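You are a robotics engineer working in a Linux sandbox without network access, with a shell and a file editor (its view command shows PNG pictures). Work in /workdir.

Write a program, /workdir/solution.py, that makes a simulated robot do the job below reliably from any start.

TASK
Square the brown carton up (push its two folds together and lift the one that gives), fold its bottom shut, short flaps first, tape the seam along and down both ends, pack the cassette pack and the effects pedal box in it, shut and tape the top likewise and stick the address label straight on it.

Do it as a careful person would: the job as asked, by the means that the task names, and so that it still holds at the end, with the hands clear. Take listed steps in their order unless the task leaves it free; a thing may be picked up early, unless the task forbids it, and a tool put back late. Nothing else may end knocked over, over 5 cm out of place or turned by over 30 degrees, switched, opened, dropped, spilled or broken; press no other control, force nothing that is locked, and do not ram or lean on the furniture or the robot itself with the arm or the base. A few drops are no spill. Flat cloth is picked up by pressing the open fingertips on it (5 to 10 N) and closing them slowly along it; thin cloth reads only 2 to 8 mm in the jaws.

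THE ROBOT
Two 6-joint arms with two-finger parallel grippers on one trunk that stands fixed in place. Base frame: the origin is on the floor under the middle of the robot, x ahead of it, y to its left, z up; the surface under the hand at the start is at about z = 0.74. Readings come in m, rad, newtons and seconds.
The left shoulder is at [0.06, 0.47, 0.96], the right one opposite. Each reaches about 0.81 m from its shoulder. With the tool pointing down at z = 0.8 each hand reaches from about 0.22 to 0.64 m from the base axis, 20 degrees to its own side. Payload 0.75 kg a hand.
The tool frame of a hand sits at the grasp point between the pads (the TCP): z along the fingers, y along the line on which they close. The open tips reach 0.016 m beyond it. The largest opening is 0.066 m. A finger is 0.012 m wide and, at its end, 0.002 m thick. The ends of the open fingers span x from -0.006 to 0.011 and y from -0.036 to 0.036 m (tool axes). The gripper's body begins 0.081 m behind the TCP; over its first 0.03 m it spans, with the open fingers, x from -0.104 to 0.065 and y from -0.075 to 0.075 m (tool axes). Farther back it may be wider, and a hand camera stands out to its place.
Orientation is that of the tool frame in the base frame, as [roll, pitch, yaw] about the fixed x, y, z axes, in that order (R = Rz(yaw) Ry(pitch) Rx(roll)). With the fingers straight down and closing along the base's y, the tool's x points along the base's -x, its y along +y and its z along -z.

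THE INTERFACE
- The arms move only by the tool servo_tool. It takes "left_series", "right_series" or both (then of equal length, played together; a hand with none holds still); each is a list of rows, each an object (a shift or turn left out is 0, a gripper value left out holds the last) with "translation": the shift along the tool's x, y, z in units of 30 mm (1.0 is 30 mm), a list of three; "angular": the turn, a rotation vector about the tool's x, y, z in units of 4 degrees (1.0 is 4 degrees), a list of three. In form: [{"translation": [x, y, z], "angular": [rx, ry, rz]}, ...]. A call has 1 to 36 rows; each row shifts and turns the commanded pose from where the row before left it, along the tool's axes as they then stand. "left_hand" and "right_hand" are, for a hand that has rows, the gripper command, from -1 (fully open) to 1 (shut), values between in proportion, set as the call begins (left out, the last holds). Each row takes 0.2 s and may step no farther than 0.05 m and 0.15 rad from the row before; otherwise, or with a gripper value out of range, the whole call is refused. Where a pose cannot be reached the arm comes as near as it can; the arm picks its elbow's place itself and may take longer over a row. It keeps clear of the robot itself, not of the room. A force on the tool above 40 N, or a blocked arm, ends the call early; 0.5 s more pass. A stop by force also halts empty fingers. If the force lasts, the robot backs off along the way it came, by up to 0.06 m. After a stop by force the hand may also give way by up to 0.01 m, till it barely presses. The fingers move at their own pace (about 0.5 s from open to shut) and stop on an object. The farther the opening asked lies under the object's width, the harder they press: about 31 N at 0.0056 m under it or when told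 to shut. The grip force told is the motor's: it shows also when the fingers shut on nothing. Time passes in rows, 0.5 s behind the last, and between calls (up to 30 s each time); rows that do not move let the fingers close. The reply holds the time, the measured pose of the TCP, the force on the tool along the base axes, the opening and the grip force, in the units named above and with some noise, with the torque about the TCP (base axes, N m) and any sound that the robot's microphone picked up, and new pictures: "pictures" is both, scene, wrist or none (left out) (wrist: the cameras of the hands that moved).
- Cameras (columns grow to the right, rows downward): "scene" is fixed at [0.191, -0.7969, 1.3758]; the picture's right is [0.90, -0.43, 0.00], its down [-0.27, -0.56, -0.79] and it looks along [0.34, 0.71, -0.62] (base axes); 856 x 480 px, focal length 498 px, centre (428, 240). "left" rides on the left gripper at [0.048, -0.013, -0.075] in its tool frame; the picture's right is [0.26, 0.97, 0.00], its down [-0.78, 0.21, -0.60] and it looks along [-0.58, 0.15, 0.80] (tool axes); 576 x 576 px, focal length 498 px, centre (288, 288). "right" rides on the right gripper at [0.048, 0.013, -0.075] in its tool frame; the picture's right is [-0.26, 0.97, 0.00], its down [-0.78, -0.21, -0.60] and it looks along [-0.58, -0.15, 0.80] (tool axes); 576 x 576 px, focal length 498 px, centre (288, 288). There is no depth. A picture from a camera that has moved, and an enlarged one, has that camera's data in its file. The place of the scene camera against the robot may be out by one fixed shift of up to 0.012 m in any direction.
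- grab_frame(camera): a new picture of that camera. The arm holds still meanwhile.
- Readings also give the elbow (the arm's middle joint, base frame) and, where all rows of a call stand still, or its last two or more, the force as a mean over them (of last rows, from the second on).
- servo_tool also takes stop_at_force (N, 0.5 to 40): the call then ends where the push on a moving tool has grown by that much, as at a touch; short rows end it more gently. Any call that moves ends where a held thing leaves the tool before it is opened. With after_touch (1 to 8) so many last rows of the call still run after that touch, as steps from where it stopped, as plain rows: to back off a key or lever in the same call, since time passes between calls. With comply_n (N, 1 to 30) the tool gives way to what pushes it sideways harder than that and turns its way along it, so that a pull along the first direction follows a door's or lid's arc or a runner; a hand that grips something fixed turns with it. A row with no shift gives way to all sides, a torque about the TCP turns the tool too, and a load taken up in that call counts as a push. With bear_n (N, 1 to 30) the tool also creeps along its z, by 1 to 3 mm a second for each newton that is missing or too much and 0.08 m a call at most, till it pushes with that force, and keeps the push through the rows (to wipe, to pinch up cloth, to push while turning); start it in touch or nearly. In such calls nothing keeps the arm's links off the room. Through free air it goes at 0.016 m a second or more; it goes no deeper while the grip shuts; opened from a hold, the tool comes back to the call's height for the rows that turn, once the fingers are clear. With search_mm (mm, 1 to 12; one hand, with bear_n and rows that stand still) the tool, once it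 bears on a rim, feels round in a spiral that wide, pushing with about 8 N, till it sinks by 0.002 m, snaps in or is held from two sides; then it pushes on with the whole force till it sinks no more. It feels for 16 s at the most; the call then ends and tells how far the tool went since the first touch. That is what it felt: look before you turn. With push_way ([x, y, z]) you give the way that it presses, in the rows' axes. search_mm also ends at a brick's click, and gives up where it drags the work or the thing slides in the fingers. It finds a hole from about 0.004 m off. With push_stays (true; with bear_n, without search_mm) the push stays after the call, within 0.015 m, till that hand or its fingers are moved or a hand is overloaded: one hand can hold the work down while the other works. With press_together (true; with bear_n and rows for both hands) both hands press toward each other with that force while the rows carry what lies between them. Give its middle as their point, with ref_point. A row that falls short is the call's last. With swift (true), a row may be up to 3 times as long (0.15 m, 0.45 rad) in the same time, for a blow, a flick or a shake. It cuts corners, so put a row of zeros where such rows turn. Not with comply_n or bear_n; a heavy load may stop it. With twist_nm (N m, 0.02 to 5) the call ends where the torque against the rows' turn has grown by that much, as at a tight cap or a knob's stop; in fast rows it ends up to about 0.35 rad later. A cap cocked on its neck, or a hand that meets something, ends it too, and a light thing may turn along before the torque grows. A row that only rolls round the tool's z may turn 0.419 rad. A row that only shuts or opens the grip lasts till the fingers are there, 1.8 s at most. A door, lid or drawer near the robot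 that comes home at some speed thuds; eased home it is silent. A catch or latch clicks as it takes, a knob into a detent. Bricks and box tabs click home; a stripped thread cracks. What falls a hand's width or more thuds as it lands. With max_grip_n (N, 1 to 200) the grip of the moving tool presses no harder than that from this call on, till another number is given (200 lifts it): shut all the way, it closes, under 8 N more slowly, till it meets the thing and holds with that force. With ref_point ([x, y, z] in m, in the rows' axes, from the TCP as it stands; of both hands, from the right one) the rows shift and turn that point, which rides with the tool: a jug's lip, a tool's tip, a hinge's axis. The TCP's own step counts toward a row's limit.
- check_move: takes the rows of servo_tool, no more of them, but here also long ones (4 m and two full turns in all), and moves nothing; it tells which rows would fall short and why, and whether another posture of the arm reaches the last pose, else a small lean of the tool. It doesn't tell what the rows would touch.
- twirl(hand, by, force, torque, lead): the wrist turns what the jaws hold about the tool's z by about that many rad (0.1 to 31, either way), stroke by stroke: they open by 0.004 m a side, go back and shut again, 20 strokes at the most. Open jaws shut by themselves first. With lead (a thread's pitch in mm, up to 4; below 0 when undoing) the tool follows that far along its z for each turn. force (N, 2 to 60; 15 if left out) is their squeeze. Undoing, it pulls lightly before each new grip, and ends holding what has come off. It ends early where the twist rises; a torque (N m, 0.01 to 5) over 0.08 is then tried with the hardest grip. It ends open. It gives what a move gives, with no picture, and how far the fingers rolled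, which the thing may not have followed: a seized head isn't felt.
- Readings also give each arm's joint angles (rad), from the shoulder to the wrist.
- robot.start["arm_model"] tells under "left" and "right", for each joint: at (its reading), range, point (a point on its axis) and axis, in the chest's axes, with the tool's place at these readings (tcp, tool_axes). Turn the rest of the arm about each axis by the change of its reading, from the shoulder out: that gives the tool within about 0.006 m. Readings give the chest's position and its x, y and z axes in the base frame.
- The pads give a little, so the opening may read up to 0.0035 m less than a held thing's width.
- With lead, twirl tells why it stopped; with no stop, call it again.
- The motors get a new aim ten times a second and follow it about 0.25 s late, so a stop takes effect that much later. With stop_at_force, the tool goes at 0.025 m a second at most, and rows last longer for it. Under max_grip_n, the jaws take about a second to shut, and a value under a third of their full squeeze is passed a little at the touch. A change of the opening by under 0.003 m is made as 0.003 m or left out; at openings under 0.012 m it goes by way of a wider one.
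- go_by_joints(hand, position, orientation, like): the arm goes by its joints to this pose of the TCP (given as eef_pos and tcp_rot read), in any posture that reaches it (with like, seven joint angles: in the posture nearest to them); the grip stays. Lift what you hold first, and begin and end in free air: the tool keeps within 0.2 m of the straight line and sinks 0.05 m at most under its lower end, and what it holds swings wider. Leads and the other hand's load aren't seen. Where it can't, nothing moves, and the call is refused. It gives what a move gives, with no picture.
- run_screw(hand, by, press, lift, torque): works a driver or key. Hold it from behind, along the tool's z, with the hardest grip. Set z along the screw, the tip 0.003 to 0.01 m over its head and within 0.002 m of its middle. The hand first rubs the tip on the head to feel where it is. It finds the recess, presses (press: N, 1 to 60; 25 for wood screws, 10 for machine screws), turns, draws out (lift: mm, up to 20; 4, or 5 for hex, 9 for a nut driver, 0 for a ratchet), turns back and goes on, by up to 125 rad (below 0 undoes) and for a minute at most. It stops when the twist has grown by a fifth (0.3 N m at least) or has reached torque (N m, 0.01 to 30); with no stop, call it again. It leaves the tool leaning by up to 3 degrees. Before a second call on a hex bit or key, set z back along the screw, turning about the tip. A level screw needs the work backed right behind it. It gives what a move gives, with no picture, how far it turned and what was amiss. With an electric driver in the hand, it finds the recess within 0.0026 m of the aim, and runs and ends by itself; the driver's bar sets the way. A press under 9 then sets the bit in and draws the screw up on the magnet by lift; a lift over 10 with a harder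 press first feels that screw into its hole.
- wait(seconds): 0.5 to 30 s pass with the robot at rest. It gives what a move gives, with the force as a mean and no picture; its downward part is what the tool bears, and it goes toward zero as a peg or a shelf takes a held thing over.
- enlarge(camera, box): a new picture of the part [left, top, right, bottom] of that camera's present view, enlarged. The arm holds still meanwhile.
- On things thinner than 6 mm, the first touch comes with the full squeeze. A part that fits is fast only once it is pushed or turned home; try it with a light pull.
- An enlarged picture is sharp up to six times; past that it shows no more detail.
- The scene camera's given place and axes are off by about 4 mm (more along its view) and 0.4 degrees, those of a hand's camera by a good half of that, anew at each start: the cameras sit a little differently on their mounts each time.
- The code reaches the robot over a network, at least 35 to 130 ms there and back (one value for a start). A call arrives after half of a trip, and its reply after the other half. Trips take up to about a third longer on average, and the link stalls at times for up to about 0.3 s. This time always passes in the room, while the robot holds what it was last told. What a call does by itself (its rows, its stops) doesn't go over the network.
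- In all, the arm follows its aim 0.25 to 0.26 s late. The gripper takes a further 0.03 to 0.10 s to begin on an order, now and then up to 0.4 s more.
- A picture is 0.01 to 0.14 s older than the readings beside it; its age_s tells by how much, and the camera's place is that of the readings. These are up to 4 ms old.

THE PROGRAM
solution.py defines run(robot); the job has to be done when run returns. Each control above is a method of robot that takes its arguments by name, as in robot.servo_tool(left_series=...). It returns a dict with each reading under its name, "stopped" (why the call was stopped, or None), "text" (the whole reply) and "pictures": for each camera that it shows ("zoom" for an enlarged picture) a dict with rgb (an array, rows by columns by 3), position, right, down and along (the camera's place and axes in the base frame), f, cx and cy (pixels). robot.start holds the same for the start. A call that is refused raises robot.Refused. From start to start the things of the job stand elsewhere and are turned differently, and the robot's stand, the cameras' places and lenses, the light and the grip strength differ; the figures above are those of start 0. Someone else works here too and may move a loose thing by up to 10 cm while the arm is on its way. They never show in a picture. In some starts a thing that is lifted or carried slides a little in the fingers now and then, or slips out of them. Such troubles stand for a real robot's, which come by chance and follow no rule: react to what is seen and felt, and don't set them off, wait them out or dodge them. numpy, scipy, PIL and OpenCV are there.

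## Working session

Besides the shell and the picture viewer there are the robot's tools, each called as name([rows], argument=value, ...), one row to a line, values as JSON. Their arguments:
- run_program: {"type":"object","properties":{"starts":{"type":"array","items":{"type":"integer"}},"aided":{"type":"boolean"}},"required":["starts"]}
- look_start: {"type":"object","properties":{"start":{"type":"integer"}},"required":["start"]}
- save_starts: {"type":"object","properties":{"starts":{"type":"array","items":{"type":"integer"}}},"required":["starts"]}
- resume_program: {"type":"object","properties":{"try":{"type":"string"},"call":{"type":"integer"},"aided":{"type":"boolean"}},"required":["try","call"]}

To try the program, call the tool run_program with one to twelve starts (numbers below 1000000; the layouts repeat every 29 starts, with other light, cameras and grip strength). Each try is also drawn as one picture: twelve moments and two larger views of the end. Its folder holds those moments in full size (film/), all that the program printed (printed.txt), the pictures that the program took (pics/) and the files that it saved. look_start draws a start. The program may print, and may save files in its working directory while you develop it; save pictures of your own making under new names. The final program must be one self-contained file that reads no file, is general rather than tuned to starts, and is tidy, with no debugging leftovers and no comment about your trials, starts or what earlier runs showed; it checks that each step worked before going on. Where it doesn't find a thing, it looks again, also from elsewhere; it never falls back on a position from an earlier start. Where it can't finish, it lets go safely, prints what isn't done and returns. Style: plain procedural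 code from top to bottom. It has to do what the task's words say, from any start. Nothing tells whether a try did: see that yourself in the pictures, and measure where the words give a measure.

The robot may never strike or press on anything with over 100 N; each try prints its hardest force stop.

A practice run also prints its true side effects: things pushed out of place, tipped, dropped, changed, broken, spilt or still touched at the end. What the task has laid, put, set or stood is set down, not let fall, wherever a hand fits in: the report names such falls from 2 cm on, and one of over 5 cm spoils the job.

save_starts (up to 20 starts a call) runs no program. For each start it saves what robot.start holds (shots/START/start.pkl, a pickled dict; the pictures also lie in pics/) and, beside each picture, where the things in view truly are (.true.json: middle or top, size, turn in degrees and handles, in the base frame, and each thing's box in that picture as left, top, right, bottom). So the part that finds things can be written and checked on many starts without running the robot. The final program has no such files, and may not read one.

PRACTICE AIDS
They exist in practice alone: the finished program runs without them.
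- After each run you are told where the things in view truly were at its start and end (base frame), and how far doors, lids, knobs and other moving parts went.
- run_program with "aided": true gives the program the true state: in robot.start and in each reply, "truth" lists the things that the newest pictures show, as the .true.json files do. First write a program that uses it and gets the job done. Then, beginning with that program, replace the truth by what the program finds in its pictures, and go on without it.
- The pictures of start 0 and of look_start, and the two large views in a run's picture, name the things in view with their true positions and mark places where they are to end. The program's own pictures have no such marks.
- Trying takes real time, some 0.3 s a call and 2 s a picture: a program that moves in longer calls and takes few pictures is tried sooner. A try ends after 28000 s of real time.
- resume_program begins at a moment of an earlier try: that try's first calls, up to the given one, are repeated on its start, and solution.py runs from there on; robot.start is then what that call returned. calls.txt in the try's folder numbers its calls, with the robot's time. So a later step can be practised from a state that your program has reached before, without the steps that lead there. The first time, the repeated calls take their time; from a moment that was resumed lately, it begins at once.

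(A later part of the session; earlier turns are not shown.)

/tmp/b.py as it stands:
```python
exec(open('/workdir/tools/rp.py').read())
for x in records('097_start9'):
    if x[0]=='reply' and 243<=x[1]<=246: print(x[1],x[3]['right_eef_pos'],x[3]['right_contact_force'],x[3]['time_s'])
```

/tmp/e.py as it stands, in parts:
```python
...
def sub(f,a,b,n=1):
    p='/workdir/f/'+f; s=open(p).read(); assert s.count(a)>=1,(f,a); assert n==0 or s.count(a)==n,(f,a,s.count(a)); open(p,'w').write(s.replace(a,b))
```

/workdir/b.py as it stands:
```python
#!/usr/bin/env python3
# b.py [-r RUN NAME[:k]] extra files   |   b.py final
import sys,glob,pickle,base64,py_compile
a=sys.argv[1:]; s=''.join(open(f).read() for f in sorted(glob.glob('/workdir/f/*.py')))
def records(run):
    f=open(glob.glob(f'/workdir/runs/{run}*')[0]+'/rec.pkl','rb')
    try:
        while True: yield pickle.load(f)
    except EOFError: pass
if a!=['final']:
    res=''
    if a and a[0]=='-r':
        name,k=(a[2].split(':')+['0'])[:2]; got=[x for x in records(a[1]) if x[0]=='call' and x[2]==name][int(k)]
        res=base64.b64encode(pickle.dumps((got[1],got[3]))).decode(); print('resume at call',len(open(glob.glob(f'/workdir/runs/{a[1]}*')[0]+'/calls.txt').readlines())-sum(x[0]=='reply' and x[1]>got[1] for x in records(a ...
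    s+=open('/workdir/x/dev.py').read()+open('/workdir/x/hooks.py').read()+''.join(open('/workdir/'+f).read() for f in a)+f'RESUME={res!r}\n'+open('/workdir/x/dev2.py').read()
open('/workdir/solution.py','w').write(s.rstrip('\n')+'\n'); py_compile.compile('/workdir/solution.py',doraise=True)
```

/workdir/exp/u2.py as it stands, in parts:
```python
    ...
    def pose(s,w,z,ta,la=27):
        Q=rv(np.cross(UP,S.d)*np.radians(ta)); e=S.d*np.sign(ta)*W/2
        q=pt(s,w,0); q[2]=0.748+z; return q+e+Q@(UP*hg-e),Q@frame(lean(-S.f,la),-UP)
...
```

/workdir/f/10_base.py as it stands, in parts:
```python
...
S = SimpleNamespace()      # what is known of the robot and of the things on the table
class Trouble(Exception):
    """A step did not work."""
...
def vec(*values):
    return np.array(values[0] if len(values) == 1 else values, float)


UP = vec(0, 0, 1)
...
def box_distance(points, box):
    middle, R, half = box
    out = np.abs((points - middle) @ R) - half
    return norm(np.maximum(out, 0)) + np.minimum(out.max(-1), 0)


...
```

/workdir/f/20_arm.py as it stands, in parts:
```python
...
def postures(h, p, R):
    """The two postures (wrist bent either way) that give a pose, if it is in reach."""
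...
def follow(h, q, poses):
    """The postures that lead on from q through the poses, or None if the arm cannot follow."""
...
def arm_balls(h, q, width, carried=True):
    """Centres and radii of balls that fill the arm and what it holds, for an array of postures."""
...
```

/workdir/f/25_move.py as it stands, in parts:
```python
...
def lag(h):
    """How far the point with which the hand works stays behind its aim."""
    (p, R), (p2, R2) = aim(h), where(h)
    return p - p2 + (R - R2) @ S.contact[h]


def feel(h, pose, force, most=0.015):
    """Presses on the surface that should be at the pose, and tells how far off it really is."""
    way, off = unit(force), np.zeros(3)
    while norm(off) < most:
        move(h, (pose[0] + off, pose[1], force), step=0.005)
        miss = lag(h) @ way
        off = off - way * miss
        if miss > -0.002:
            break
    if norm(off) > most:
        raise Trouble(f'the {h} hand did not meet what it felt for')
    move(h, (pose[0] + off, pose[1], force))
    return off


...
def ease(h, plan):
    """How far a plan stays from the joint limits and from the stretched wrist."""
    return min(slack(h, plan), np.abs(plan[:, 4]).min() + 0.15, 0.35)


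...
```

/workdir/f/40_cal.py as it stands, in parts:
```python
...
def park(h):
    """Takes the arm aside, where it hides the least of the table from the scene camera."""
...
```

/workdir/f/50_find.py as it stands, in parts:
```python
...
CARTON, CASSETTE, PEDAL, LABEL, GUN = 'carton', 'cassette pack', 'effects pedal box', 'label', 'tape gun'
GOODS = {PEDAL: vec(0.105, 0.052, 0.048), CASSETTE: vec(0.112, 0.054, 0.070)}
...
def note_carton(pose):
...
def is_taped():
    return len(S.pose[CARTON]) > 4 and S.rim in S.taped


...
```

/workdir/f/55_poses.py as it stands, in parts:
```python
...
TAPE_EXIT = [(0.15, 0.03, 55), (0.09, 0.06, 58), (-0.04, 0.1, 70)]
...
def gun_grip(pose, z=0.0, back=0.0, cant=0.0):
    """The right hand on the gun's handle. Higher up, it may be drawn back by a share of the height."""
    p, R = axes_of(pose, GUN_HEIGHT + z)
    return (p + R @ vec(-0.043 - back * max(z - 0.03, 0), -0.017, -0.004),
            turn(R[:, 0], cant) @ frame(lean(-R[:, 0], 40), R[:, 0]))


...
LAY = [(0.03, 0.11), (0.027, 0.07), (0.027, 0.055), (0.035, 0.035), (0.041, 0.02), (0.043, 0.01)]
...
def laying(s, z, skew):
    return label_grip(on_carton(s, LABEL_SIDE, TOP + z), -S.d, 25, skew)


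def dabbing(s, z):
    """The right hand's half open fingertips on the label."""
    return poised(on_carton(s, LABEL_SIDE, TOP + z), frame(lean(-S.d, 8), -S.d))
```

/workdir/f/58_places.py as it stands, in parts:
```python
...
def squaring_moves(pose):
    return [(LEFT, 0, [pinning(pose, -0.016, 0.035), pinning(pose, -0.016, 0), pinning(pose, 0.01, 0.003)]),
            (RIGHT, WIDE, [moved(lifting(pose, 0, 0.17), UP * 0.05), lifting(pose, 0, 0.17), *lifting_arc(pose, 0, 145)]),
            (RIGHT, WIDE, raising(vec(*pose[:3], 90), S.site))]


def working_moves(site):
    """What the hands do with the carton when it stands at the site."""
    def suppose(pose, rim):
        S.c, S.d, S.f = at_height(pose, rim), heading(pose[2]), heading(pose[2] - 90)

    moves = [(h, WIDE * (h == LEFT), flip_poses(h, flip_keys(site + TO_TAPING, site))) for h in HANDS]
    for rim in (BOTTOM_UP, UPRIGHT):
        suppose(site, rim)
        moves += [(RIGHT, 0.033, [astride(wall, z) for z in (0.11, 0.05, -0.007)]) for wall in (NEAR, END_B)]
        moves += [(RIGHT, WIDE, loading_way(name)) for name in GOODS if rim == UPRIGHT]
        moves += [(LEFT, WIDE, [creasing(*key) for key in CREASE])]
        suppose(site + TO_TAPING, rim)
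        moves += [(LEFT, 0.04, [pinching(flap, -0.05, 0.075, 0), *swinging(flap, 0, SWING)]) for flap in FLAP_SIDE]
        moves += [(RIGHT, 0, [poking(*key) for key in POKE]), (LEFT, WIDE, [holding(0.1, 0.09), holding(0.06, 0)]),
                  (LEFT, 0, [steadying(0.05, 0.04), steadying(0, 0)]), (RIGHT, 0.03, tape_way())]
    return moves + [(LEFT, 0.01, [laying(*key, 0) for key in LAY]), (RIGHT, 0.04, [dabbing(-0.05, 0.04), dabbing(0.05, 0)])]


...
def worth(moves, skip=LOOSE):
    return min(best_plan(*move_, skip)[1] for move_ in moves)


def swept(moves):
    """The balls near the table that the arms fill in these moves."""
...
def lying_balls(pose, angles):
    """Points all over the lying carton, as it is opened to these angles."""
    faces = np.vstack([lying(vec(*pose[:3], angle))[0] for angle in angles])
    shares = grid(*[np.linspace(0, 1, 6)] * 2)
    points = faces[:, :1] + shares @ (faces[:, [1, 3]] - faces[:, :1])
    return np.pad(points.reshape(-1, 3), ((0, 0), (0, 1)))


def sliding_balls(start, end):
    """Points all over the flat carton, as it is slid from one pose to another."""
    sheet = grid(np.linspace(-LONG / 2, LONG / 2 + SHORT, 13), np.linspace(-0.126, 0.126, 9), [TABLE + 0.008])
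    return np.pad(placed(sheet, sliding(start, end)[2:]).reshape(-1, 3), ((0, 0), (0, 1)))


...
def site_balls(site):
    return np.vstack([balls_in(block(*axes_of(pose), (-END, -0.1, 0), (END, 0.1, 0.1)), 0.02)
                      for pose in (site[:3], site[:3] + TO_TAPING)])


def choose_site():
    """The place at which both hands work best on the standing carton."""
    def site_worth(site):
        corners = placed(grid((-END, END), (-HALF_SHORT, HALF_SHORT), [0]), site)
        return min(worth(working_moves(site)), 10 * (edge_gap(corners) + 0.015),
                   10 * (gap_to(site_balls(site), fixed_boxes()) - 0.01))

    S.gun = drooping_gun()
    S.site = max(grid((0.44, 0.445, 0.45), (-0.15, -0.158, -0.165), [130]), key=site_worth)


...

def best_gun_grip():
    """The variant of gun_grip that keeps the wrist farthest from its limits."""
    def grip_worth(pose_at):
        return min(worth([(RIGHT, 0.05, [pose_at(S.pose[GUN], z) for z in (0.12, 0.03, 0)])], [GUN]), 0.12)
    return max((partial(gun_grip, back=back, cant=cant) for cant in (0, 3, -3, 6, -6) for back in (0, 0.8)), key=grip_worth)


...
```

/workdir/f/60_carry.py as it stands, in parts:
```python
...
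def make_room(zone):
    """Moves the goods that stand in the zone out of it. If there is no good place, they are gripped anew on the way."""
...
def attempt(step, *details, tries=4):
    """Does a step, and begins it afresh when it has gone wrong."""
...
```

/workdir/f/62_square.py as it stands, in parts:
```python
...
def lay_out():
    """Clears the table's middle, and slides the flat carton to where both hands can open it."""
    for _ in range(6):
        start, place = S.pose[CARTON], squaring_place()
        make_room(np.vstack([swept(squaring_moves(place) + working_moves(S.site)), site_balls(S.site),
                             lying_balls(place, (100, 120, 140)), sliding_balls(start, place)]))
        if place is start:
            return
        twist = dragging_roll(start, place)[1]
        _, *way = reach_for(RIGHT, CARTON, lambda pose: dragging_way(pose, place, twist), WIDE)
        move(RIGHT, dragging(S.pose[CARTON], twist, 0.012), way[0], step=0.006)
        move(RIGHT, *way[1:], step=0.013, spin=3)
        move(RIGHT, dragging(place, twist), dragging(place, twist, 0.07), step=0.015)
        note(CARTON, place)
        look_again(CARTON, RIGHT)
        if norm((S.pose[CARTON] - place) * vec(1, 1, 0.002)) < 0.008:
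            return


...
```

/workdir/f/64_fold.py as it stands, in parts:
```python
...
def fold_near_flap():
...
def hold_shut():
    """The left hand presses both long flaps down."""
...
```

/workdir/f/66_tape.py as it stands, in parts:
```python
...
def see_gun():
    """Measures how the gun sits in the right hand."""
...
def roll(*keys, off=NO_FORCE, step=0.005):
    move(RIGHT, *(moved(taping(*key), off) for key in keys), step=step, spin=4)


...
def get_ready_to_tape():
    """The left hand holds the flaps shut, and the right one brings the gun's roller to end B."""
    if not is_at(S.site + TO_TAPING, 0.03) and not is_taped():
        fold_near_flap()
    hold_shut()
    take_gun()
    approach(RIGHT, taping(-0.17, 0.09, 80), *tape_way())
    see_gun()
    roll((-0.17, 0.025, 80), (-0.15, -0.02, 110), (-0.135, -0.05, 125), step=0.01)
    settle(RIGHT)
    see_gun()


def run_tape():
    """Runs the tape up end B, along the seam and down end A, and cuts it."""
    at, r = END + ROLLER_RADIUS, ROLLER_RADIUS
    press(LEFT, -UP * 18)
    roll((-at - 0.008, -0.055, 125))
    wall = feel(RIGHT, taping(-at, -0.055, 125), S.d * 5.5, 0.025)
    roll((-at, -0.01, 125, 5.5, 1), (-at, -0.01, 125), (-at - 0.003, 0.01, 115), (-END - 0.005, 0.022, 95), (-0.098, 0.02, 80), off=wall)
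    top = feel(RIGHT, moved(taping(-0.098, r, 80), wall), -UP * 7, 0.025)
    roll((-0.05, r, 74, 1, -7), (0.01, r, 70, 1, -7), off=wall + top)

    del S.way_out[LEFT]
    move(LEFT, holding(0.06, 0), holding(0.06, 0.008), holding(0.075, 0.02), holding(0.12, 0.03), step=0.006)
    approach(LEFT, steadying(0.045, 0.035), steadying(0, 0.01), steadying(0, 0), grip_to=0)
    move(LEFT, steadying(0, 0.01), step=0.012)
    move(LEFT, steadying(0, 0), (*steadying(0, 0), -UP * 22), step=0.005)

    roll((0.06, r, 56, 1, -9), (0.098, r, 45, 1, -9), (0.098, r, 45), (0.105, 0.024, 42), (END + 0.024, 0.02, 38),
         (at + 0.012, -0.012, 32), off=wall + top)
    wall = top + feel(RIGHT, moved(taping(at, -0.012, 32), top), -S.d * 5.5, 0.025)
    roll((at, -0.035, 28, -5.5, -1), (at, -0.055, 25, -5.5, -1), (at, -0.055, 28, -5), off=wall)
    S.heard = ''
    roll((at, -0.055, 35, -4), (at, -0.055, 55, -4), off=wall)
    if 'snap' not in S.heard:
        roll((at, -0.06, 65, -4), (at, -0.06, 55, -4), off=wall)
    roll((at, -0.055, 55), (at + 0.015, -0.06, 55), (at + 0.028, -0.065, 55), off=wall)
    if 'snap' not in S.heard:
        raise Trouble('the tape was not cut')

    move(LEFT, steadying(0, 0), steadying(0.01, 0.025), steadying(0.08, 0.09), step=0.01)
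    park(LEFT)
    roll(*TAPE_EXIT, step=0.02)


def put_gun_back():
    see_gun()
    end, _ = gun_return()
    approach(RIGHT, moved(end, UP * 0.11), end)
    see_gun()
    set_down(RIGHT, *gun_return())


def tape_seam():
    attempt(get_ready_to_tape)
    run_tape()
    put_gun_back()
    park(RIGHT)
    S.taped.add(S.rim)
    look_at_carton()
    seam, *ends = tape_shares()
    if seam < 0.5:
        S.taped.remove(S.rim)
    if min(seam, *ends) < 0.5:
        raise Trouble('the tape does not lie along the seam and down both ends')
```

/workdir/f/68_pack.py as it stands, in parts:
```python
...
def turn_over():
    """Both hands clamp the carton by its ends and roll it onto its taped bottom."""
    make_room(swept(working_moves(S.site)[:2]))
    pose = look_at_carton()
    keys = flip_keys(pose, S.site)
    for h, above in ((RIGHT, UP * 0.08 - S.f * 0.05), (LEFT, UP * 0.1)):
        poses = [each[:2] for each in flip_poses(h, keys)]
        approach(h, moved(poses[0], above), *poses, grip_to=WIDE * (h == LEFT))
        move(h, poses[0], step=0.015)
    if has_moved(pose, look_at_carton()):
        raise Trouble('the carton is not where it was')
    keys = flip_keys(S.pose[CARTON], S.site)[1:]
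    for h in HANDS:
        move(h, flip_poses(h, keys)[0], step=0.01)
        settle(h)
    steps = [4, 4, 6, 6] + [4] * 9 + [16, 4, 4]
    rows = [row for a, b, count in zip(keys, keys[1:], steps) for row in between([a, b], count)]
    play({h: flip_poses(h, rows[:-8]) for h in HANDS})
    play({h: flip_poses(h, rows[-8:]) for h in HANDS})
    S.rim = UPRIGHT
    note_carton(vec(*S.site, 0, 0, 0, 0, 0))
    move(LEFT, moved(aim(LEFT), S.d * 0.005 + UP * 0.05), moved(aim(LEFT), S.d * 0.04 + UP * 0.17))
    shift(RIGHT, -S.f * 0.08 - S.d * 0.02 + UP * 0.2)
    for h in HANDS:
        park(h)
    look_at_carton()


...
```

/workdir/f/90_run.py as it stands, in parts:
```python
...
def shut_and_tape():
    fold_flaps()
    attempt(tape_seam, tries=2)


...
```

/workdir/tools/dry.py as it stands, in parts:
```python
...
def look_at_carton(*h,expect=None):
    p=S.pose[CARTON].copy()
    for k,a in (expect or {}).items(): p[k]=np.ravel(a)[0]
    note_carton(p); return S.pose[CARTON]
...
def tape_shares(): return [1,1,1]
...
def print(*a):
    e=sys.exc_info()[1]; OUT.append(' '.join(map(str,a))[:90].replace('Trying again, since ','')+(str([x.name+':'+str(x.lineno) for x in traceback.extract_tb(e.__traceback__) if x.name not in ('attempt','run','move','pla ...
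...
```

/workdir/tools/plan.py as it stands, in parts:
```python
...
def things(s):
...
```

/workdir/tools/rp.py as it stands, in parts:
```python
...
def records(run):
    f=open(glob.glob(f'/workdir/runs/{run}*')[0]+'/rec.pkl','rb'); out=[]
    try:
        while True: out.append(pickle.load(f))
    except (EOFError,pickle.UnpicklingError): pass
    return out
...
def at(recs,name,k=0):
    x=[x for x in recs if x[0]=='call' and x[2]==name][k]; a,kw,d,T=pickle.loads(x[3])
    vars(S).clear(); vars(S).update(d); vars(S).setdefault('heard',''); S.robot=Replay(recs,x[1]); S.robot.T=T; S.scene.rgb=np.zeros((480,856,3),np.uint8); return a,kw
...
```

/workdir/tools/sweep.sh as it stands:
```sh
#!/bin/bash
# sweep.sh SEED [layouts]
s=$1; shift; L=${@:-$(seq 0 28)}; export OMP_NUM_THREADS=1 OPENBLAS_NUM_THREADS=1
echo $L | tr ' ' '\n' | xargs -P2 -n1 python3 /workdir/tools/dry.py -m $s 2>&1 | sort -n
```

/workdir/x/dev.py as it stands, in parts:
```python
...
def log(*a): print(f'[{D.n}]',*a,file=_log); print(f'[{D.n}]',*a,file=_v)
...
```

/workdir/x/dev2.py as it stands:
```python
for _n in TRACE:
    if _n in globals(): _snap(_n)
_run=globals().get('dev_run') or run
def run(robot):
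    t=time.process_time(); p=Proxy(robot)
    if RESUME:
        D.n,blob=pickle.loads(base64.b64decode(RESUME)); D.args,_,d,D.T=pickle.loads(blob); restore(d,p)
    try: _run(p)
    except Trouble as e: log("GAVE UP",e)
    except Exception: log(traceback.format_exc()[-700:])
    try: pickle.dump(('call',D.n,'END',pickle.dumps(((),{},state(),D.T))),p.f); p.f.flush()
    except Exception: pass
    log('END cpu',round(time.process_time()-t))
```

View /workdir/view/a.png

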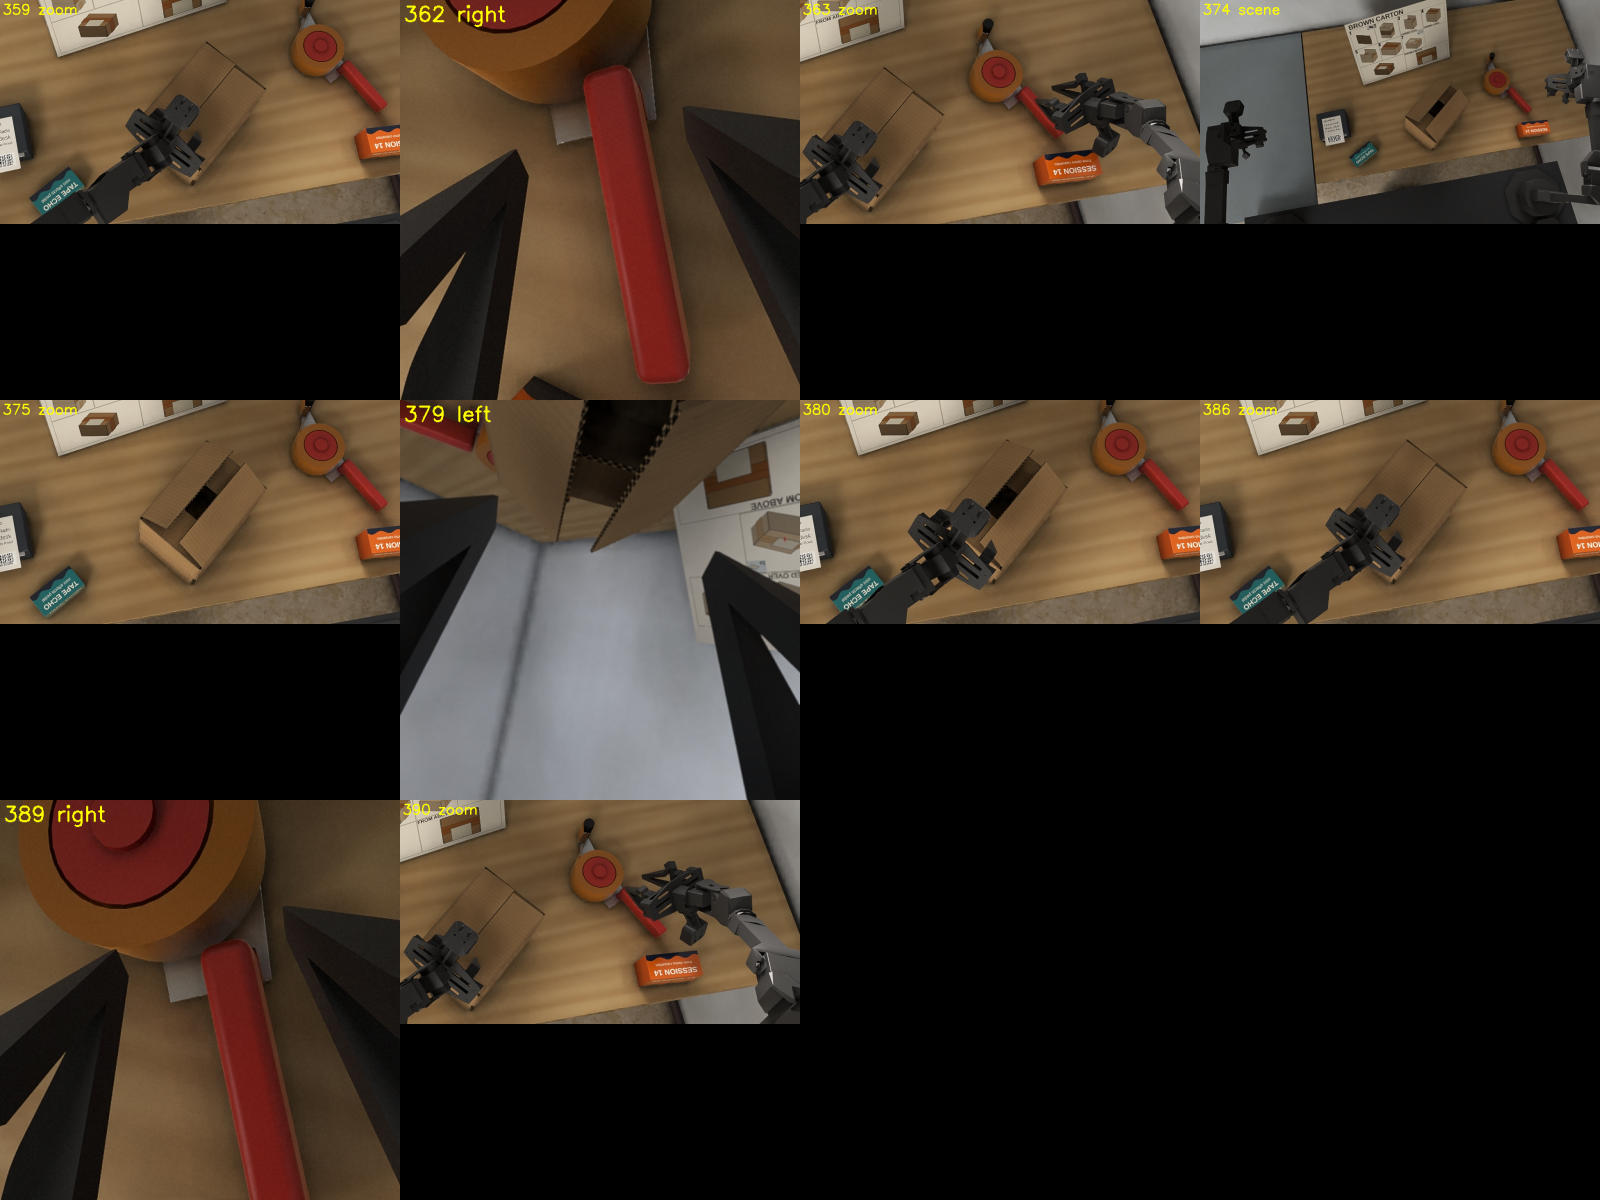

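```bash
cd /workdir; cat tools/rp.py | cut -c1-220; python3 - <<'E'
exec(open('/workdir/tools/rp.py').read())
recs=list(records('123_start46'))
for k in (0,1):
    at(recs,'take_gun',k)
    print(S.pose[CASSETTE],S.pose[GUN]); pa=best_gun_grip(); print(pa.keywords)
    for back in (0,0.8):
        poses=[gun_grip(S.pose[GUN],z,back,pa.keywords['cant']) for z in (0.07,0.042,0.03,0.014,0)]
        for q in postures(RIGHT,*poses[0]):
            pl=follow(RIGHT,q,poses)
            if pl is None: continue
            c,r=arm_balls(RIGHT,pl,0.05); d=box_distance(c,S.things[CASSETTE][0])-r
            print(back,(d.min(1)*1000).round(),d.argmin(1),round(ease(RIGHT,pl),2))
E
grep -n "cassette\|place" runs/123_start46/log.txt | head -20 | cut -c1-150
```

```text
# offline replay helpers
import glob,pickle,json,os,sys,time
exec(''.join(open(f).read() for f in sorted(glob.glob('/workdir/f/*.py'))))
np.set_printoptions(precision=3,suppress=True,linewidth=220)
def records(run):
    f=open(glob.glob(f'/workdir/runs/{run}*')[0]+'/rec.pkl','rb'); out=[]
    try:
        while True: out.append(pickle.load(f))
    except (EOFError,pickle.UnpicklingError): pass
    return out
def decode(r): return {**r,'pictures':{a:{**b,'rgb':cv2.imdecode(b['rgb'],1)} for a,b in r['pictures'].items()}}
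class Done(Exception): pass
class Replay:
    class Refused(Exception): pass
    def __init__(s,recs,n): s.r={x[1]:x for x in recs if x[0]=='reply'}; s.n=n; s.T={}
    def __getattr__(s,name):
        def g(**k):
            s.n+=1; s.k=k
            if s.n not in s.r or s.r[s.n][2]!=name: raise Done(f'{s.n} {name}')
            r=decode(s.r[s.n][3]); s.T.update({t['name']:t for t in r.get('truth',[])}); return r
        return g
def at(recs,name,k=0):
    x=[x for x in recs if x[0]=='call' and x[2]==name][k]; a,kw,d,T=pickle.loads(x[3])
    vars(S).clear(); vars(S).update(d); vars(S).setdefault('heard',''); S.robot=Replay(recs,x[1]); S.robot.T=T; S.scene.rgb=np.zeros((480,856,3),np.uint8); return a,kw
def save(p,rgb): cv2.imwrite(p,np.ascontiguousarray(rgb[:,:,::-1]))
def tile(ims,cols,w,path='/workdir/view/a.png'):
    ims=[cv2.resize(i,(w,int(i.shape[0]*w/i.shape[1])),interpolation=cv2.INTER_AREA) for i in ims]; rows=[]
    for k in range(0,len(ims),cols):
        r=ims[k:k+cols]; H=max(i.shape[0] for i in r); rows.append(np.hstack([np.pad(i,((0,H-i.shape[0]),(0,0),(0,0))) for i in r]+[np.zeros((H,w*(cols-len(r)),3),np.uint8)]))
    save(path,np.vstack(rows))
TN={'carton':'brown carton','cassette pack':'cassette pack','effects pedal box':'effects pedal box','label':'address label','tape gun':'red tape gun'}
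def tpose(T,name):
    t=T.get(TN[name])
    return None if t is None else vec(*t['centre'][:2],t['yaw']-(90 if name==LABEL else 0))
def perr(x,t,name):
    if x is None or t is None: return None
    return vec((x[0]-t[0])*1000,(x[1]-t[1])*1000,wrap(x[2]-t[2],180 if name in GOODS else 360)).round(1)
def draw(view,shape,x,name,col=(0,255,0),im=None):
    im=np.ascontiguousarray(view.rgb.copy()) if im is None else im; e=cut_up(shape,x)(x); v=visible(view,e.mean(1),shape(x)[0],name)
    for a,b in project(view,e[v]): cv2.line(im,tuple((a*16).astype(int).tolist()),tuple(((a+(b-a)*0.6)*16).astype(int).tolist()),col,1,cv2.LINE_AA,4)
    return im
def start_state(n):
    st=pickle.load(open(f'/workdir/shots/{n}/start.pkl','rb')); vars(S).clear(); S.rng=np.random.default_rng(0)
    for name in 'q width goal sent force way trim bend carried load contact rest pose held gripped way_out'.split(): setattr(S,name,{})
    S.offset={h:np.zeros(6) for h in HANDS}; S.camera_error={c:np.zeros(6) for c in (SCENE,LEFT,RIGHT)}; S.things={'wall':[block(np.zeros(3),np.eye(3),(0.95,-2,0),(2,2,2))]}; S.gap=0.015; S.heard=''; S.taped=set()
    take_readings(st); S.scene=view_of(st['pictures'][SCENE],SCENE)
    for h in HANDS: take_up(h); aim_here(h)
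    T={}; S.table_tint={SCENE:table_tint([S.scene])}; note_leaflet(find_leaflet(S.scene)); S.near_edge,S.left_edge=table_edges(S.scene)
    for c in ('left','right','scene'): T.update({t['name']:t for t in json.load(open(f'/workdir/shots/{n}/pics/000_{c}.true.json'))['things']})
    return st,T
[  0.325  -0.577 -94.447] [ 0.532 -0.512 25.636]
{'back': 0.8, 'cant': 6}
0 [36. 13.  6.  1.  1.] [29 29 29 29 29] 0.35
0 [36. 13.  6.  1.  1.] [29 29 29 29 29] 0.35
0.8 [27.  8.  6.  1.  1.] [29 29 29 29 29] 0.35
0.8 [27.  8.  6.  1.  1.] [29 29 29 29 29] 0.35
[  0.325  -0.577 -94.447] [ 0.533 -0.511 24.601]
{'back': 0, 'cant': 6}
0 [35. 12.  5. -1. -1.] [29 29 29 29 29] 0.35
0 [35. 12.  5. -1. -1.] [29 29 29 29 29] 0.35
0.8 [27.  7.  5. -1. -1.] [29 29 29 29 29] 0.35
0.8 [27.  7.  5. -1. -1.] [29 29 29 29 29] 0.35
8:[126]  > locate cassette pack
14:[126]       place eff None 29 [  0.346   0.141 -60.112]
15:[126]       place cas None 16 [ 0.611 -0.633 58.471]
19:[148]       place cas None 17 [  0.326  -0.578 -93.551]
20:[148]    > carry cassette pack
21:[153]       see cassette [   0.452    0.073 -107.54 ] err [-1.5 -3.2 -1.5] q0.32
22:[171]       see cassette [  0.325  -0.577 -94.447] err [-5.4 -3.4 -0.4] q0.32
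100:[505]       place eff loading_worth 19 [ 0.331  0.104 62.654]
108:[555]  > pack cassette pack
109:[556]       see cassette [  0.322  -0.578 -95.033] err [-3.4 -3.7 -0. ] q0.35
111:[556]   > bring_near cassette pack
112:[560]       see cassette [  0.32   -0.576 -95.003] err [-5. -2. -0.] q0.31
```

```bash
cd /workdir; cat tools/e.py; python3 - <<'E'
exec(open('/workdir/tools/e.py').read())
sub('58_places.py',"""    return moves + [(LEFT, 0.01, [laying(*key, 0) for key in LAY]), (RIGHT, 0.04, [dabbing(-0.05, 0.04), dabbing(0.05, 0)])]
""","""    moves += [(LEFT, 0.01, [laying(*key, 0) for key in LAY]), (RIGHT, 0.04, [dabbing(-0.05, 0.04), dabbing(0.05, 0)])]
    if len(S.pose[CARTON]) > 4:
        note_carton(S.pose[CARTON])
    return moves
""")
sub('58_places.py',"""def choose_site():""","""def work_zone(moves=()):
    \"\"\"The balls near the table that the standing carton and the arms fill in their work, and in these moves.\"\"\"
    return np.vstack([swept([*moves, *working_moves(S.site), gun_taking(best_gun_grip())]), site_balls(S.site)])


def choose_site():""")
sub('58_places.py',"""def best_gun_grip():
    \"\"\"The variant of gun_grip that keeps the wrist farthest from its limits.\"\"\"
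    def grip_worth(pose_at):
        return min(worth([(RIGHT, 0.05, [pose_at(S.pose[GUN], z) for z in (0.12, 0.03, 0)])], [GUN]), 0.12)
    return max((partial(gun_grip, back=back, cant=cant) for cant in (0, 3, -3, 6, -6) for back in (0, 0.8)), key=grip_worth)
""","""def gun_taking(pose_at):
    return RIGHT, 0.05, [pose_at(S.pose[GUN], z) for z in (0.12, 0.03, 0)]


def best_gun_grip():
    \"\"\"The variant of gun_grip that keeps the wrist farthest from its limits.\"\"\"
    variants = [partial(gun_grip, back=back, cant=cant) for cant in (0, 3, -3, 6, -6) for back in (0, 0.8)]
    return max(variants, key=lambda pose_at: min(worth([gun_taking(pose_at)], [GUN, *GOODS]), 0.12))
""")
sub('62_square.py',"""        make_room(np.vstack([swept(squaring_moves(place) + working_moves(S.site)), site_balls(S.site),
                             lying_balls(place, (100, 120, 140)), sliding_balls(start, place)]))
""","""        make_room(np.vstack([work_zone(squaring_moves(place)), lying_balls(place, (100, 120, 140)),
                             sliding_balls(start, place)]))
""")
sub('68_pack.py',"    make_room(swept(working_moves(S.site)[:2]))\n","    make_room(work_zone())\n")
sub('66_tape.py',"""        fold_near_flap()
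    hold_shut()""","""        fold_near_flap()
    make_room(work_zone())
    hold_shut()""")
sub('25_move.py','''def feel(h, pose, force, most=0.015):
    """Presses on the surface that should be at the pose, and tells how far off it really is."""
''','''def feel(h, pose, force, most=0.015, give=0.0):
    """Presses on the surface that should be at the pose, and tells how far off it really is.

    A held tool may give by so much in the fingers.
    """
''')
sub('25_move.py',"""        miss = lag(h) @ way
        off = off""","""        miss = lag(h) @ way
        miss -= np.clip(miss, -give, 0)
        off = off""")
sub('66_tape.py',"S.d * 5.5, 0.025)\n    roll((-at, -0.01","S.d * 5.5, 0.025, 0.003)\n    roll((-at, -0.01")
sub('66_tape.py',"-S.d * 5.5, 0.025)","-S.d * 5.5, 0.025, 0.004)")
sub('66_tape.py',"""    del S.way_out[LEFT]
""","""    S.taped.add(S.rim)
    del S.way_out[LEFT]
""")
sub('66_tape.py',"""    if 'snap' not in S.heard:
        roll((at, -0.06, 65, -4), (at, -0.06, 55, -4), off=wall)
    roll((at, -0.055, 55), (at + 0.015, -0.06, 55), (at + 0.028, -0.065, 55), off=wall)
    if 'snap' not in S.heard:
        raise Trouble('the tape was not cut')
""","""    roll((at, -0.055, 55), (at + 0.015, -0.06, 55), (at + 0.028, -0.065, 55), off=wall)
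""")
sub('66_tape.py',"""    roll(*TAPE_EXIT, step=0.02)
""","""    roll(*TAPE_EXIT, step=0.02)
    if 'snap' not in S.heard:
        raise Trouble('the tape was not cut')
""")
sub('66_tape.py',"""def tape_seam():
    attempt(get_ready_to_tape)
    run_tape()
    put_gun_back()
    park(RIGHT)
    S.taped.add(S.rim)
    look_at_carton()
    seam, *ends = tape_shares()
    if seam < 0.5:
        S.taped.remove(S.rim)
    if min(seam, *ends) < 0.5:
        raise""","""def is_well_taped():
    look_at_carton()
    seam, *ends = tape_shares()
    if seam < 0.3:
        S.taped.remove(S.rim)
    return min(seam - 0.3, *ends) > 0.5


def tape_seam():
    if is_taped() and is_well_taped():
        return
    attempt(get_ready_to_tape)
    run_tape()
    put_gun_back()
    park(RIGHT)
    if not is_well_taped():
        raise""")
sub('90_run.py',"attempt(tape_seam, tries=2)","attempt(tape_seam, tries=3)")
E
grep -h "tape \[" runs/11[5-9]*/log.txt runs/12*/log.txt | awk '{$1=""; print}' | sort | uniq -c
```

```text
import re
def sub(f,a,b,n=1):
    p='/workdir/f/'+f; s=open(p).read(); assert s.count(a)>=1,(f,a); assert n==0 or s.count(a)==n,(f,a,s.count(a)); open(p,'w').write(s.replace(a,b))
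      1  tape [0.96 1. 1. ]
     23  tape [1. 1. 1.]
```

```bash
cd /workdir; python3 - <<'E'
exec(open('/workdir/tools/e.py').read())
sub('66_tape.py',"    return min(seam - 0.3, *ends) > 0.5","    return min(seam, *ends) > 0.5")
sub('66_tape.py',"""    S.taped.add(S.rim)
    del S.way_out[LEFT]
""","""    del S.way_out[LEFT]
""")
sub('66_tape.py',"""-UP * 7, 0.025)
""","""-UP * 7, 0.025)
    S.taped.add(S.rim)
""")
E
cat > x/q3.py <<'E'
def dev_run(robot):
    p=look_at_carton(); note_carton(vec(*p[:4],90,90,90,90)); see_gun()
    run_tape(); put_gun_back(); park(RIGHT); log(is_well_taped())
E
./b.py -r 123_start40 run_tape x/q3.py; (tools/sweep.sh 2 3 17 24 20 13 27 | cut -c1-300)
```

```text
resume at call 352 (own count 352 )
3 [  0.45  -0.15 130.  ] 29s effl effl casl | trunk=5@run_tape:r lea=-7@get_ready_to_tape:r arm=-6@run_tape:l | 
13 [  0.45  -0.15 130.  ] 30s casr effl | trunk=5@run_tape:r arm=-6@run_tape:l | 
17 [  0.45  -0.15 130.  ] 42s effl casr effl casr | trunk=3@take_label:l arm=-6@run_tape:l | 
20 [  0.45  -0.15 130.  ] 28s casl effl casl | arm=-6@run_tape:l | 
24 [  0.45  -0.15 130.  ] 41s effl casl effl casl | arm=-6@run_tape:l | 
27 [  0.45  -0.15 130.  ] 26s effl casl effl casl | arm=-6@run_tape:l | 
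```

resume_program(try="123_start40", call=352, aided=true)

```text
start 40: the program ran to its end; ended at 717 s after 64 calls; force stops 0; side effects: none; picture: runs/124_start40/film.png
truly, at the start (base frame, m): brown carton middle [0.488, -0.128, 0.742], turned -95.0 degrees; cassette pack middle [0.454, 0.301, 0.775], turned -125.0 degrees; brown carton inside top [0.443, -0.125, 0.818], turned -95.0 degrees; effects pedal box middle [0.369, 0.112, 0.764], turned -106.0 degrees; address label middle [0.62, 0.24, 0.815], turned -90.0 degrees; brown carton left bottom flap middle [0.405, -0.092, 0.748], turned to 0.0 degrees (shut 90.0, open 0.0); brown carton front bottom flap middle [0.399, -0.121, 0.742], turned to 0.0 degrees (shut 90.0, open 0.0); brown carton back bottom flap middle [0.387, -0.271, 0.751], turned to 0.0 degrees (shut 90.0, open 0.0); brown carton left wall middle [0.49, -0.098, 0.748], turned to 2.0 degrees (shut 90.0, open 0.0); brown carton back wall middle [0.476, -0.278, 0.751], turned to 178.0 degrees (shut 90.0, open 0.0); brown carton left top flap middle [0.575, -0.105, 0.748], turned to 0.0 degrees (shut 90.0, open 0.0); brown carton front top flap middle [0.576, -0.135, 0.742], turned to 0.0 degrees (shut 90.0, open 0.0); brown carton back top flap middle [0.564, -0.285, 0.751], turned to 0.0 degrees (shut 90.0, open 0.0); label feeder middle [0.646, 0.24, 0.777], turned -90.0 degrees
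truly, at the end (base frame, m): brown carton middle [0.506, -0.126, 0.866], turned 128.0 degrees; cassette pack middle [0.454, 0.301, 0.775], turned -125.0 degrees; brown carton inside top [0.446, -0.173, 0.911], turned 128.0 degrees; effects pedal box middle [0.391, 0.143, 0.764], turned -169.0 degrees; address label middle [0.62, 0.24, 0.815], turned -90.0 degrees; brown carton left bottom flap middle [0.488, -0.224, 0.913], turned to 90.0 degrees (shut 90.0, open 0.0); brown carton left wall middle [0.51, -0.255, 0.866], turned to 87.5 degrees (shut 90.0, open 0.0); brown carton right wall middle [0.378, -0.087, 0.866], turned to 87.5 degrees (shut 90.0, open 0.0); brown carton right bottom flap middle [0.4, -0.117, 0.906], turned to 100.8 degrees (shut 90.0, open 0.0); brown carton back bottom flap middle [0.412, -0.192, 0.917], turned to 90.3 degrees (shut 90.0, open 0.0); red tape gun middle [0.53, -0.485, 0.769], turned 10.0 degrees; brown carton back wall middle [0.382, -0.216, 0.866], turned to 92.5 degrees (shut 90.0, open 0.0); brown carton left top flap middle [0.51, -0.255, 0.782], turned to 0.0 degrees (shut 90.0, open 0.0); brown carton right top flap middle [0.378, -0.087, 0.782], turned to -0.0 degrees (shut 90.0, open 0.0); brown carton front bottom flap middle [0.476, -0.149, 0.917], turned to 90.3 degrees (shut 90.0, open 0.0); brown carton back top flap middle [0.382, -0.216, 0.778], turned to 0.8 degrees (shut 90.0, open 0.0)
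truly, parts that move: brown carton left bottom flap turns from 90 (shut) to 0 (open) degrees: 0 at the start, 0 to 112.1 on the way, 90 at the end; brown carton front bottom flap turns from 90 (shut) to 0 (open) degrees: 0 at the start, -0.5 to 90.4 on the way, 90.3 at the end; brown carton back bottom flap turns from 90 (shut) to 0 (open) degrees: 0 at the start, -0.2 to 90.3 on the way, 90.3 at the end; brown carton left wall turns from 90 (shut) to 0 (open) degrees: 2 at the start, 2 to 135 on the way, 87.5 at the end; brown carton back wall turns from 90 (shut) to 0 (open) degrees: 178 at the start, 45 to 178 on the way, 92.5 at the end; brown carton left top flap turns from 90 (shut) to 0 (open) degrees: 0 at the start, 0 to 0 on the way, 0 at the end; brown carton front top flap turns from 90 (shut) to 0 (open) degrees: 0 at the start, -1.5 to 1.2 on the way, 0.7 at the end; brown carton back top flap turns from 90 (shut) to 0 (open) degrees: 0 at the start, 0 to 1.3 on the way, 0.8 at the end
```

```bash
cd /workdir; grep -v "> " runs/124_start40/verbose.txt | cut -c1-140 | grep -v " l \[" | head -60
```

```text
[353]       carton [ 0.444 -0.171] [128.  -3.  85.  91.  92.  91.] q0.32 err [-1.  2.] 0 z0.866 tilt90 lw88 f90 l90 b90 r101
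[355]       gun psi 51.1 [122.  35. 141.] q0.31 err [ 1. -3.  2.]
[357]     roll 2336 r [ 0.613 -0.373  0.994] lag [-0.3 -1.8  1.8] F [0. 0. 0.] [11. -2. -4.] w 21.9
[358]     feel 442 r [ 0.607 -0.368  0.996] lag [ 1.8 -2.9 -2.8] F [-3.  4.  0.] [13. -6. -4.] w 22.1
[359]     feel 450 r [ 0.607 -0.368  0.996] lag [ 1.7 -3.  -3.1] F [-3.  4.  0.] [12. -6. -4.] w 22.1
[359]       feel right [-0.2  0.3  0. ] lag [ 1.7 -3.  -3.1]
[360]   !! servo_tool  heard: rip
[361]     roll 2336 r [ 0.512 -0.244  1.126] lag [-0.1 -1.7  2.5] F [0. 0. 0.] [ 8.  3. -2.] w 21.9
[362]   !! servo_tool  heard: rip
[362]     feel 442 r [ 0.51  -0.244  1.123] lag [-1.2 -0.5 -3.7] F [ 0.  0. -7.] [5. 2. 7.] w 21.9
[363]     feel 450 r [ 0.508 -0.245  1.124] lag [ 2.7  1.  -0.2] F [ 0.  0. -7.] [-3. -2. -5.] w 21.9
[363]       feel right [0.  0.  3.7] lag [ 2.7  1.  -0.2]
[364]   !! servo_tool  heard: rip, rip, rip
[364]     roll 2336 r [ 0.423 -0.135  1.121] lag [ 2.2 -0.4  0.2] F [-1.  1. -7.] [-3. -5. -0.] w 21.9
[371]   !! servo_tool  heard: rip, rip, rip, rip, rip
[372]     roll 2336 r [0.281 0.046 1.037] lag [-0.3  2.4 -0.3] F [0. 0. 0.] [-0.  2. -3.] w 21.9
[373]     feel 442 r [0.288 0.037 1.037] lag [-0.6  4.3 -2.7] F [ 3. -4.  0.] [-2. 15. -3.] w 22.3
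[374]     feel 450 r [0.288 0.037 1.037] lag [-0.7  4.5 -2.8] F [ 3. -4.  0.] [-1. 16. -2.] w 22.3
[374]       feel right [0. 0. 0.] lag [-0.7  4.5 -2.8]
[375]   !! servo_tool  heard: rip
[375]     roll 2336 r [0.283 0.043 0.985] lag [-1.5  4.8 -4.2] F [ 3. -4.  0.] [-2. 14. -6.] w 22.4
[376]   !! servo_tool  heard: snap
[376]     roll 2336 r [ 0.326 -0.01   1.042] lag [-3.9  2.6 -4.4] F [ 2. -3.  0.] [-0. 12. -1.] w 22.4
[377]     roll 2336 r [0.309 0.011 1.028] lag [-0.7  1.   1.2] F [0. 0. 0.] [ -1. -10.  -6.] w 22.4
[381]     roll 2336 r [ 0.456 -0.173  1.201] lag [-0.7  0.8  4.2] F [0. 0. 0.] [ 1. -0. -7.] w 22.3
[383]       gun psi 50.9 [123.  44. 142.] q0.31 err [ 1. -2.  2.]
[386]   refused go_by_joints it found no way there; nothing moved
[391]       gun psi 51.8 [123.  37. 144.] q0.43 err [ 1. -3.  1.]
[392]     haul 1938 r [ 0.486 -0.514  0.801] lag [-0.5  0.5  0.7] F [0. 0. 0.] [ 2. -1. -2.] w 21.9
[393]     set_down 1955 r [ 0.484 -0.513  0.786] lag [ 1.1 -0.8  2.2] F [0. 0. 0.] [-4.  1.  0.] w 21.9
[394]     settle 470 r [ 0.484 -0.513  0.786] lag [ 0.6 -0.7  2. ] F [0. 0. 0.] [-4.  0.  0.] w 21.9
[395]     settle 477 r [ 0.485 -0.512  0.786] lag [ 0.1 -1.8  1.5] F [0. 0. 0.] [-3.  1. -8.] w 21.9
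[396]     settle 477 r [ 0.485 -0.513  0.787] lag [-0.4 -1.4  0.5] F [0. 0. 0.] [ -2.  -1. -10.] w 21.9
[397]     settle 477 r [ 0.486 -0.513  0.789] lag [-1.2 -0.7 -2.7] F [0. 0. 0.] [ 5. -1. -8.] w 21.9
[398]     lower 1947 r [ 0.485 -0.514  0.776] lag [-0.3  0.8 -0.4] F [0. 0. 0.] [-4.  1.  0.] w 21.9
[399]     lower 1947 r [ 0.485 -0.513  0.768] lag [ 0.4 -0.7 -0.2] F [0. 0. 0.] [-3.  2. -0.] w 21.9
[400]     lower 1947 r [ 0.487 -0.513  0.763] lag [-1.6 -0.7 -3.4] F [0. 0. 0.] [-4.  2.  6.] w 21.9
[401]     set_down 1962 r [ 0.486 -0.513  0.764] lag [-1.6 -0.5 -1.4] F [0. 0. 0.] [ 4.  0. -6.] w 50.0
[402]     set_down 1963 r [ 0.486 -0.514  0.834] lag [-1.2  0.3 -0.6] F [0. 0. 0.] [ 3. -2. -4.] w 50.0
[404]       see tape gun [ 0.531 -0.487 10.399] err [ 1.2 -2.3  0.4] q0.34
[407]       carton [ 0.445 -0.172] [128.  -3.  90.  90.  90.  90.] q0.21 err [-0.  1.] 0 z0.866 tilt90 lwNone fNone lNone bNone rNone
[415]     view_from 1194 r [ 0.481 -0.412  1.001] lag [-0.  -0.  -0.6] F [0. 0. 0.] [-9.  1. -1.] w 66.0
[416]        tape [1. 1. 1.]
[416] True
[416] END cpu 6
```

```bash
cd /workdir; cat > x/q3.py <<'E'
def dev_run(robot):
    p=look_at_carton(); note_carton(vec(*p[:4],90,90,90,90)); see_gun()
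    global steadying
    real=steadying; first=[1]
    def bad(*a): raise Trouble('injected')
    def step():
        global steadying
        if first:
            first.pop(); steadying=bad
            try: run_tape()
            finally: steadying=real
        tape_seam()
    attempt(step); log('done')
E
./b.py -r 123_start40 run_tape x/q3.py
```

```text
resume at call 352 (own count 352 )
```

resume_program(try="123_start40", call=352, aided=true)

```text
start 40: the program ran to its end; ended at 1007 s after 255 calls; force stops 0; side effects: none; picture: runs/125_start40/film.png
truly, at the start (base frame, m): brown carton middle [0.488, -0.128, 0.742], turned -95.0 degrees; cassette pack middle [0.454, 0.301, 0.775], turned -125.0 degrees; brown carton inside top [0.443, -0.125, 0.818], turned -95.0 degrees; effects pedal box middle [0.369, 0.112, 0.764], turned -106.0 degrees; address label middle [0.62, 0.24, 0.815], turned -90.0 degrees; brown carton left bottom flap middle [0.405, -0.092, 0.748], turned to 0.0 degrees (shut 90.0, open 0.0); brown carton front bottom flap middle [0.399, -0.121, 0.742], turned to 0.0 degrees (shut 90.0, open 0.0); brown carton back bottom flap middle [0.387, -0.271, 0.751], turned to 0.0 degrees (shut 90.0, open 0.0); brown carton left wall middle [0.49, -0.098, 0.748], turned to 2.0 degrees (shut 90.0, open 0.0); brown carton back wall middle [0.476, -0.278, 0.751], turned to 178.0 degrees (shut 90.0, open 0.0); brown carton left top flap middle [0.575, -0.105, 0.748], turned to 0.0 degrees (shut 90.0, open 0.0); brown carton front top flap middle [0.576, -0.135, 0.742], turned to 0.0 degrees (shut 90.0, open 0.0); brown carton back top flap middle [0.564, -0.285, 0.751], turned to 0.0 degrees (shut 90.0, open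 0.0); label feeder middle [0.646, 0.24, 0.777], turned -90.0 degrees
truly, at the end (base frame, m): brown carton middle [0.506, -0.127, 0.866], turned 128.0 degrees; cassette pack middle [0.454, 0.301, 0.775], turned -125.0 degrees; brown carton inside top [0.446, -0.174, 0.911], turned 128.0 degrees; effects pedal box middle [0.391, 0.143, 0.764], turned -169.0 degrees; address label middle [0.62, 0.24, 0.815], turned -90.0 degrees; brown carton left bottom flap middle [0.488, -0.225, 0.913], turned to 90.0 degrees (shut 90.0, open 0.0); brown carton right wall middle [0.378, -0.088, 0.866], turned to 87.5 degrees (shut 90.0, open 0.0); brown carton left wall middle [0.51, -0.256, 0.866], turned to 87.5 degrees (shut 90.0, open 0.0); brown carton right bottom flap middle [0.4, -0.118, 0.906], turned to 100.8 degrees (shut 90.0, open 0.0); brown carton back bottom flap middle [0.412, -0.193, 0.917], turned to 90.3 degrees (shut 90.0, open 0.0); brown carton front bottom flap middle [0.476, -0.15, 0.917], turned to 90.3 degrees (shut 90.0, open 0.0); brown carton back wall middle [0.382, -0.217, 0.866], turned to 92.5 degrees (shut 90.0, open 0.0); brown carton right top flap middle [0.378, -0.088, 0.782], turned to -0.0 degrees (shut 90.0, open 0.0); brown carton left top flap middle [0.51, -0.256, 0.782], turned to 0.0 degrees (shut 90.0, open 0.0); red tape gun middle [0.531, -0.487, 0.769], turned 9.0 degrees; brown carton back top flap middle [0.382, -0.216, 0.778], turned to 1.1 degrees (shut 90.0, open 0.0)
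truly, parts that move: brown carton left bottom flap turns from 90 (shut) to 0 (open) degrees: 0 at the start, 0 to 90 on the way, 90 at the end; brown carton front bottom flap turns from 90 (shut) to 0 (open) degrees: 0 at the start, 0 to 90.4 on the way, 90.3 at the end; brown carton back bottom flap turns from 90 (shut) to 0 (open) degrees: 0 at the start, 0 to 90.3 on the way, 90.3 at the end; brown carton left wall turns from 90 (shut) to 0 (open) degrees: 2 at the start, 2 to 87.5 on the way, 87.5 at the end; brown carton back wall turns from 90 (shut) to 0 (open) degrees: 178 at the start, 92.5 to 178 on the way, 92.5 at the end; brown carton left top flap turns from 90 (shut) to 0 (open) degrees: 0 at the start, 0 to 0 on the way, 0 at the end; brown carton front top flap turns from 90 (shut) to 0 (open) degrees: 0 at the start, 0 to 0.6 on the way, 0.4 at the end; brown carton back top flap turns from 90 (shut) to 0 (open) degrees: 0 at the start, 0 to 1.3 on the way, 1.1 at the end
Trying again, since injected.
Trying again, since the tape does not lie along the seam and down both ends.
```

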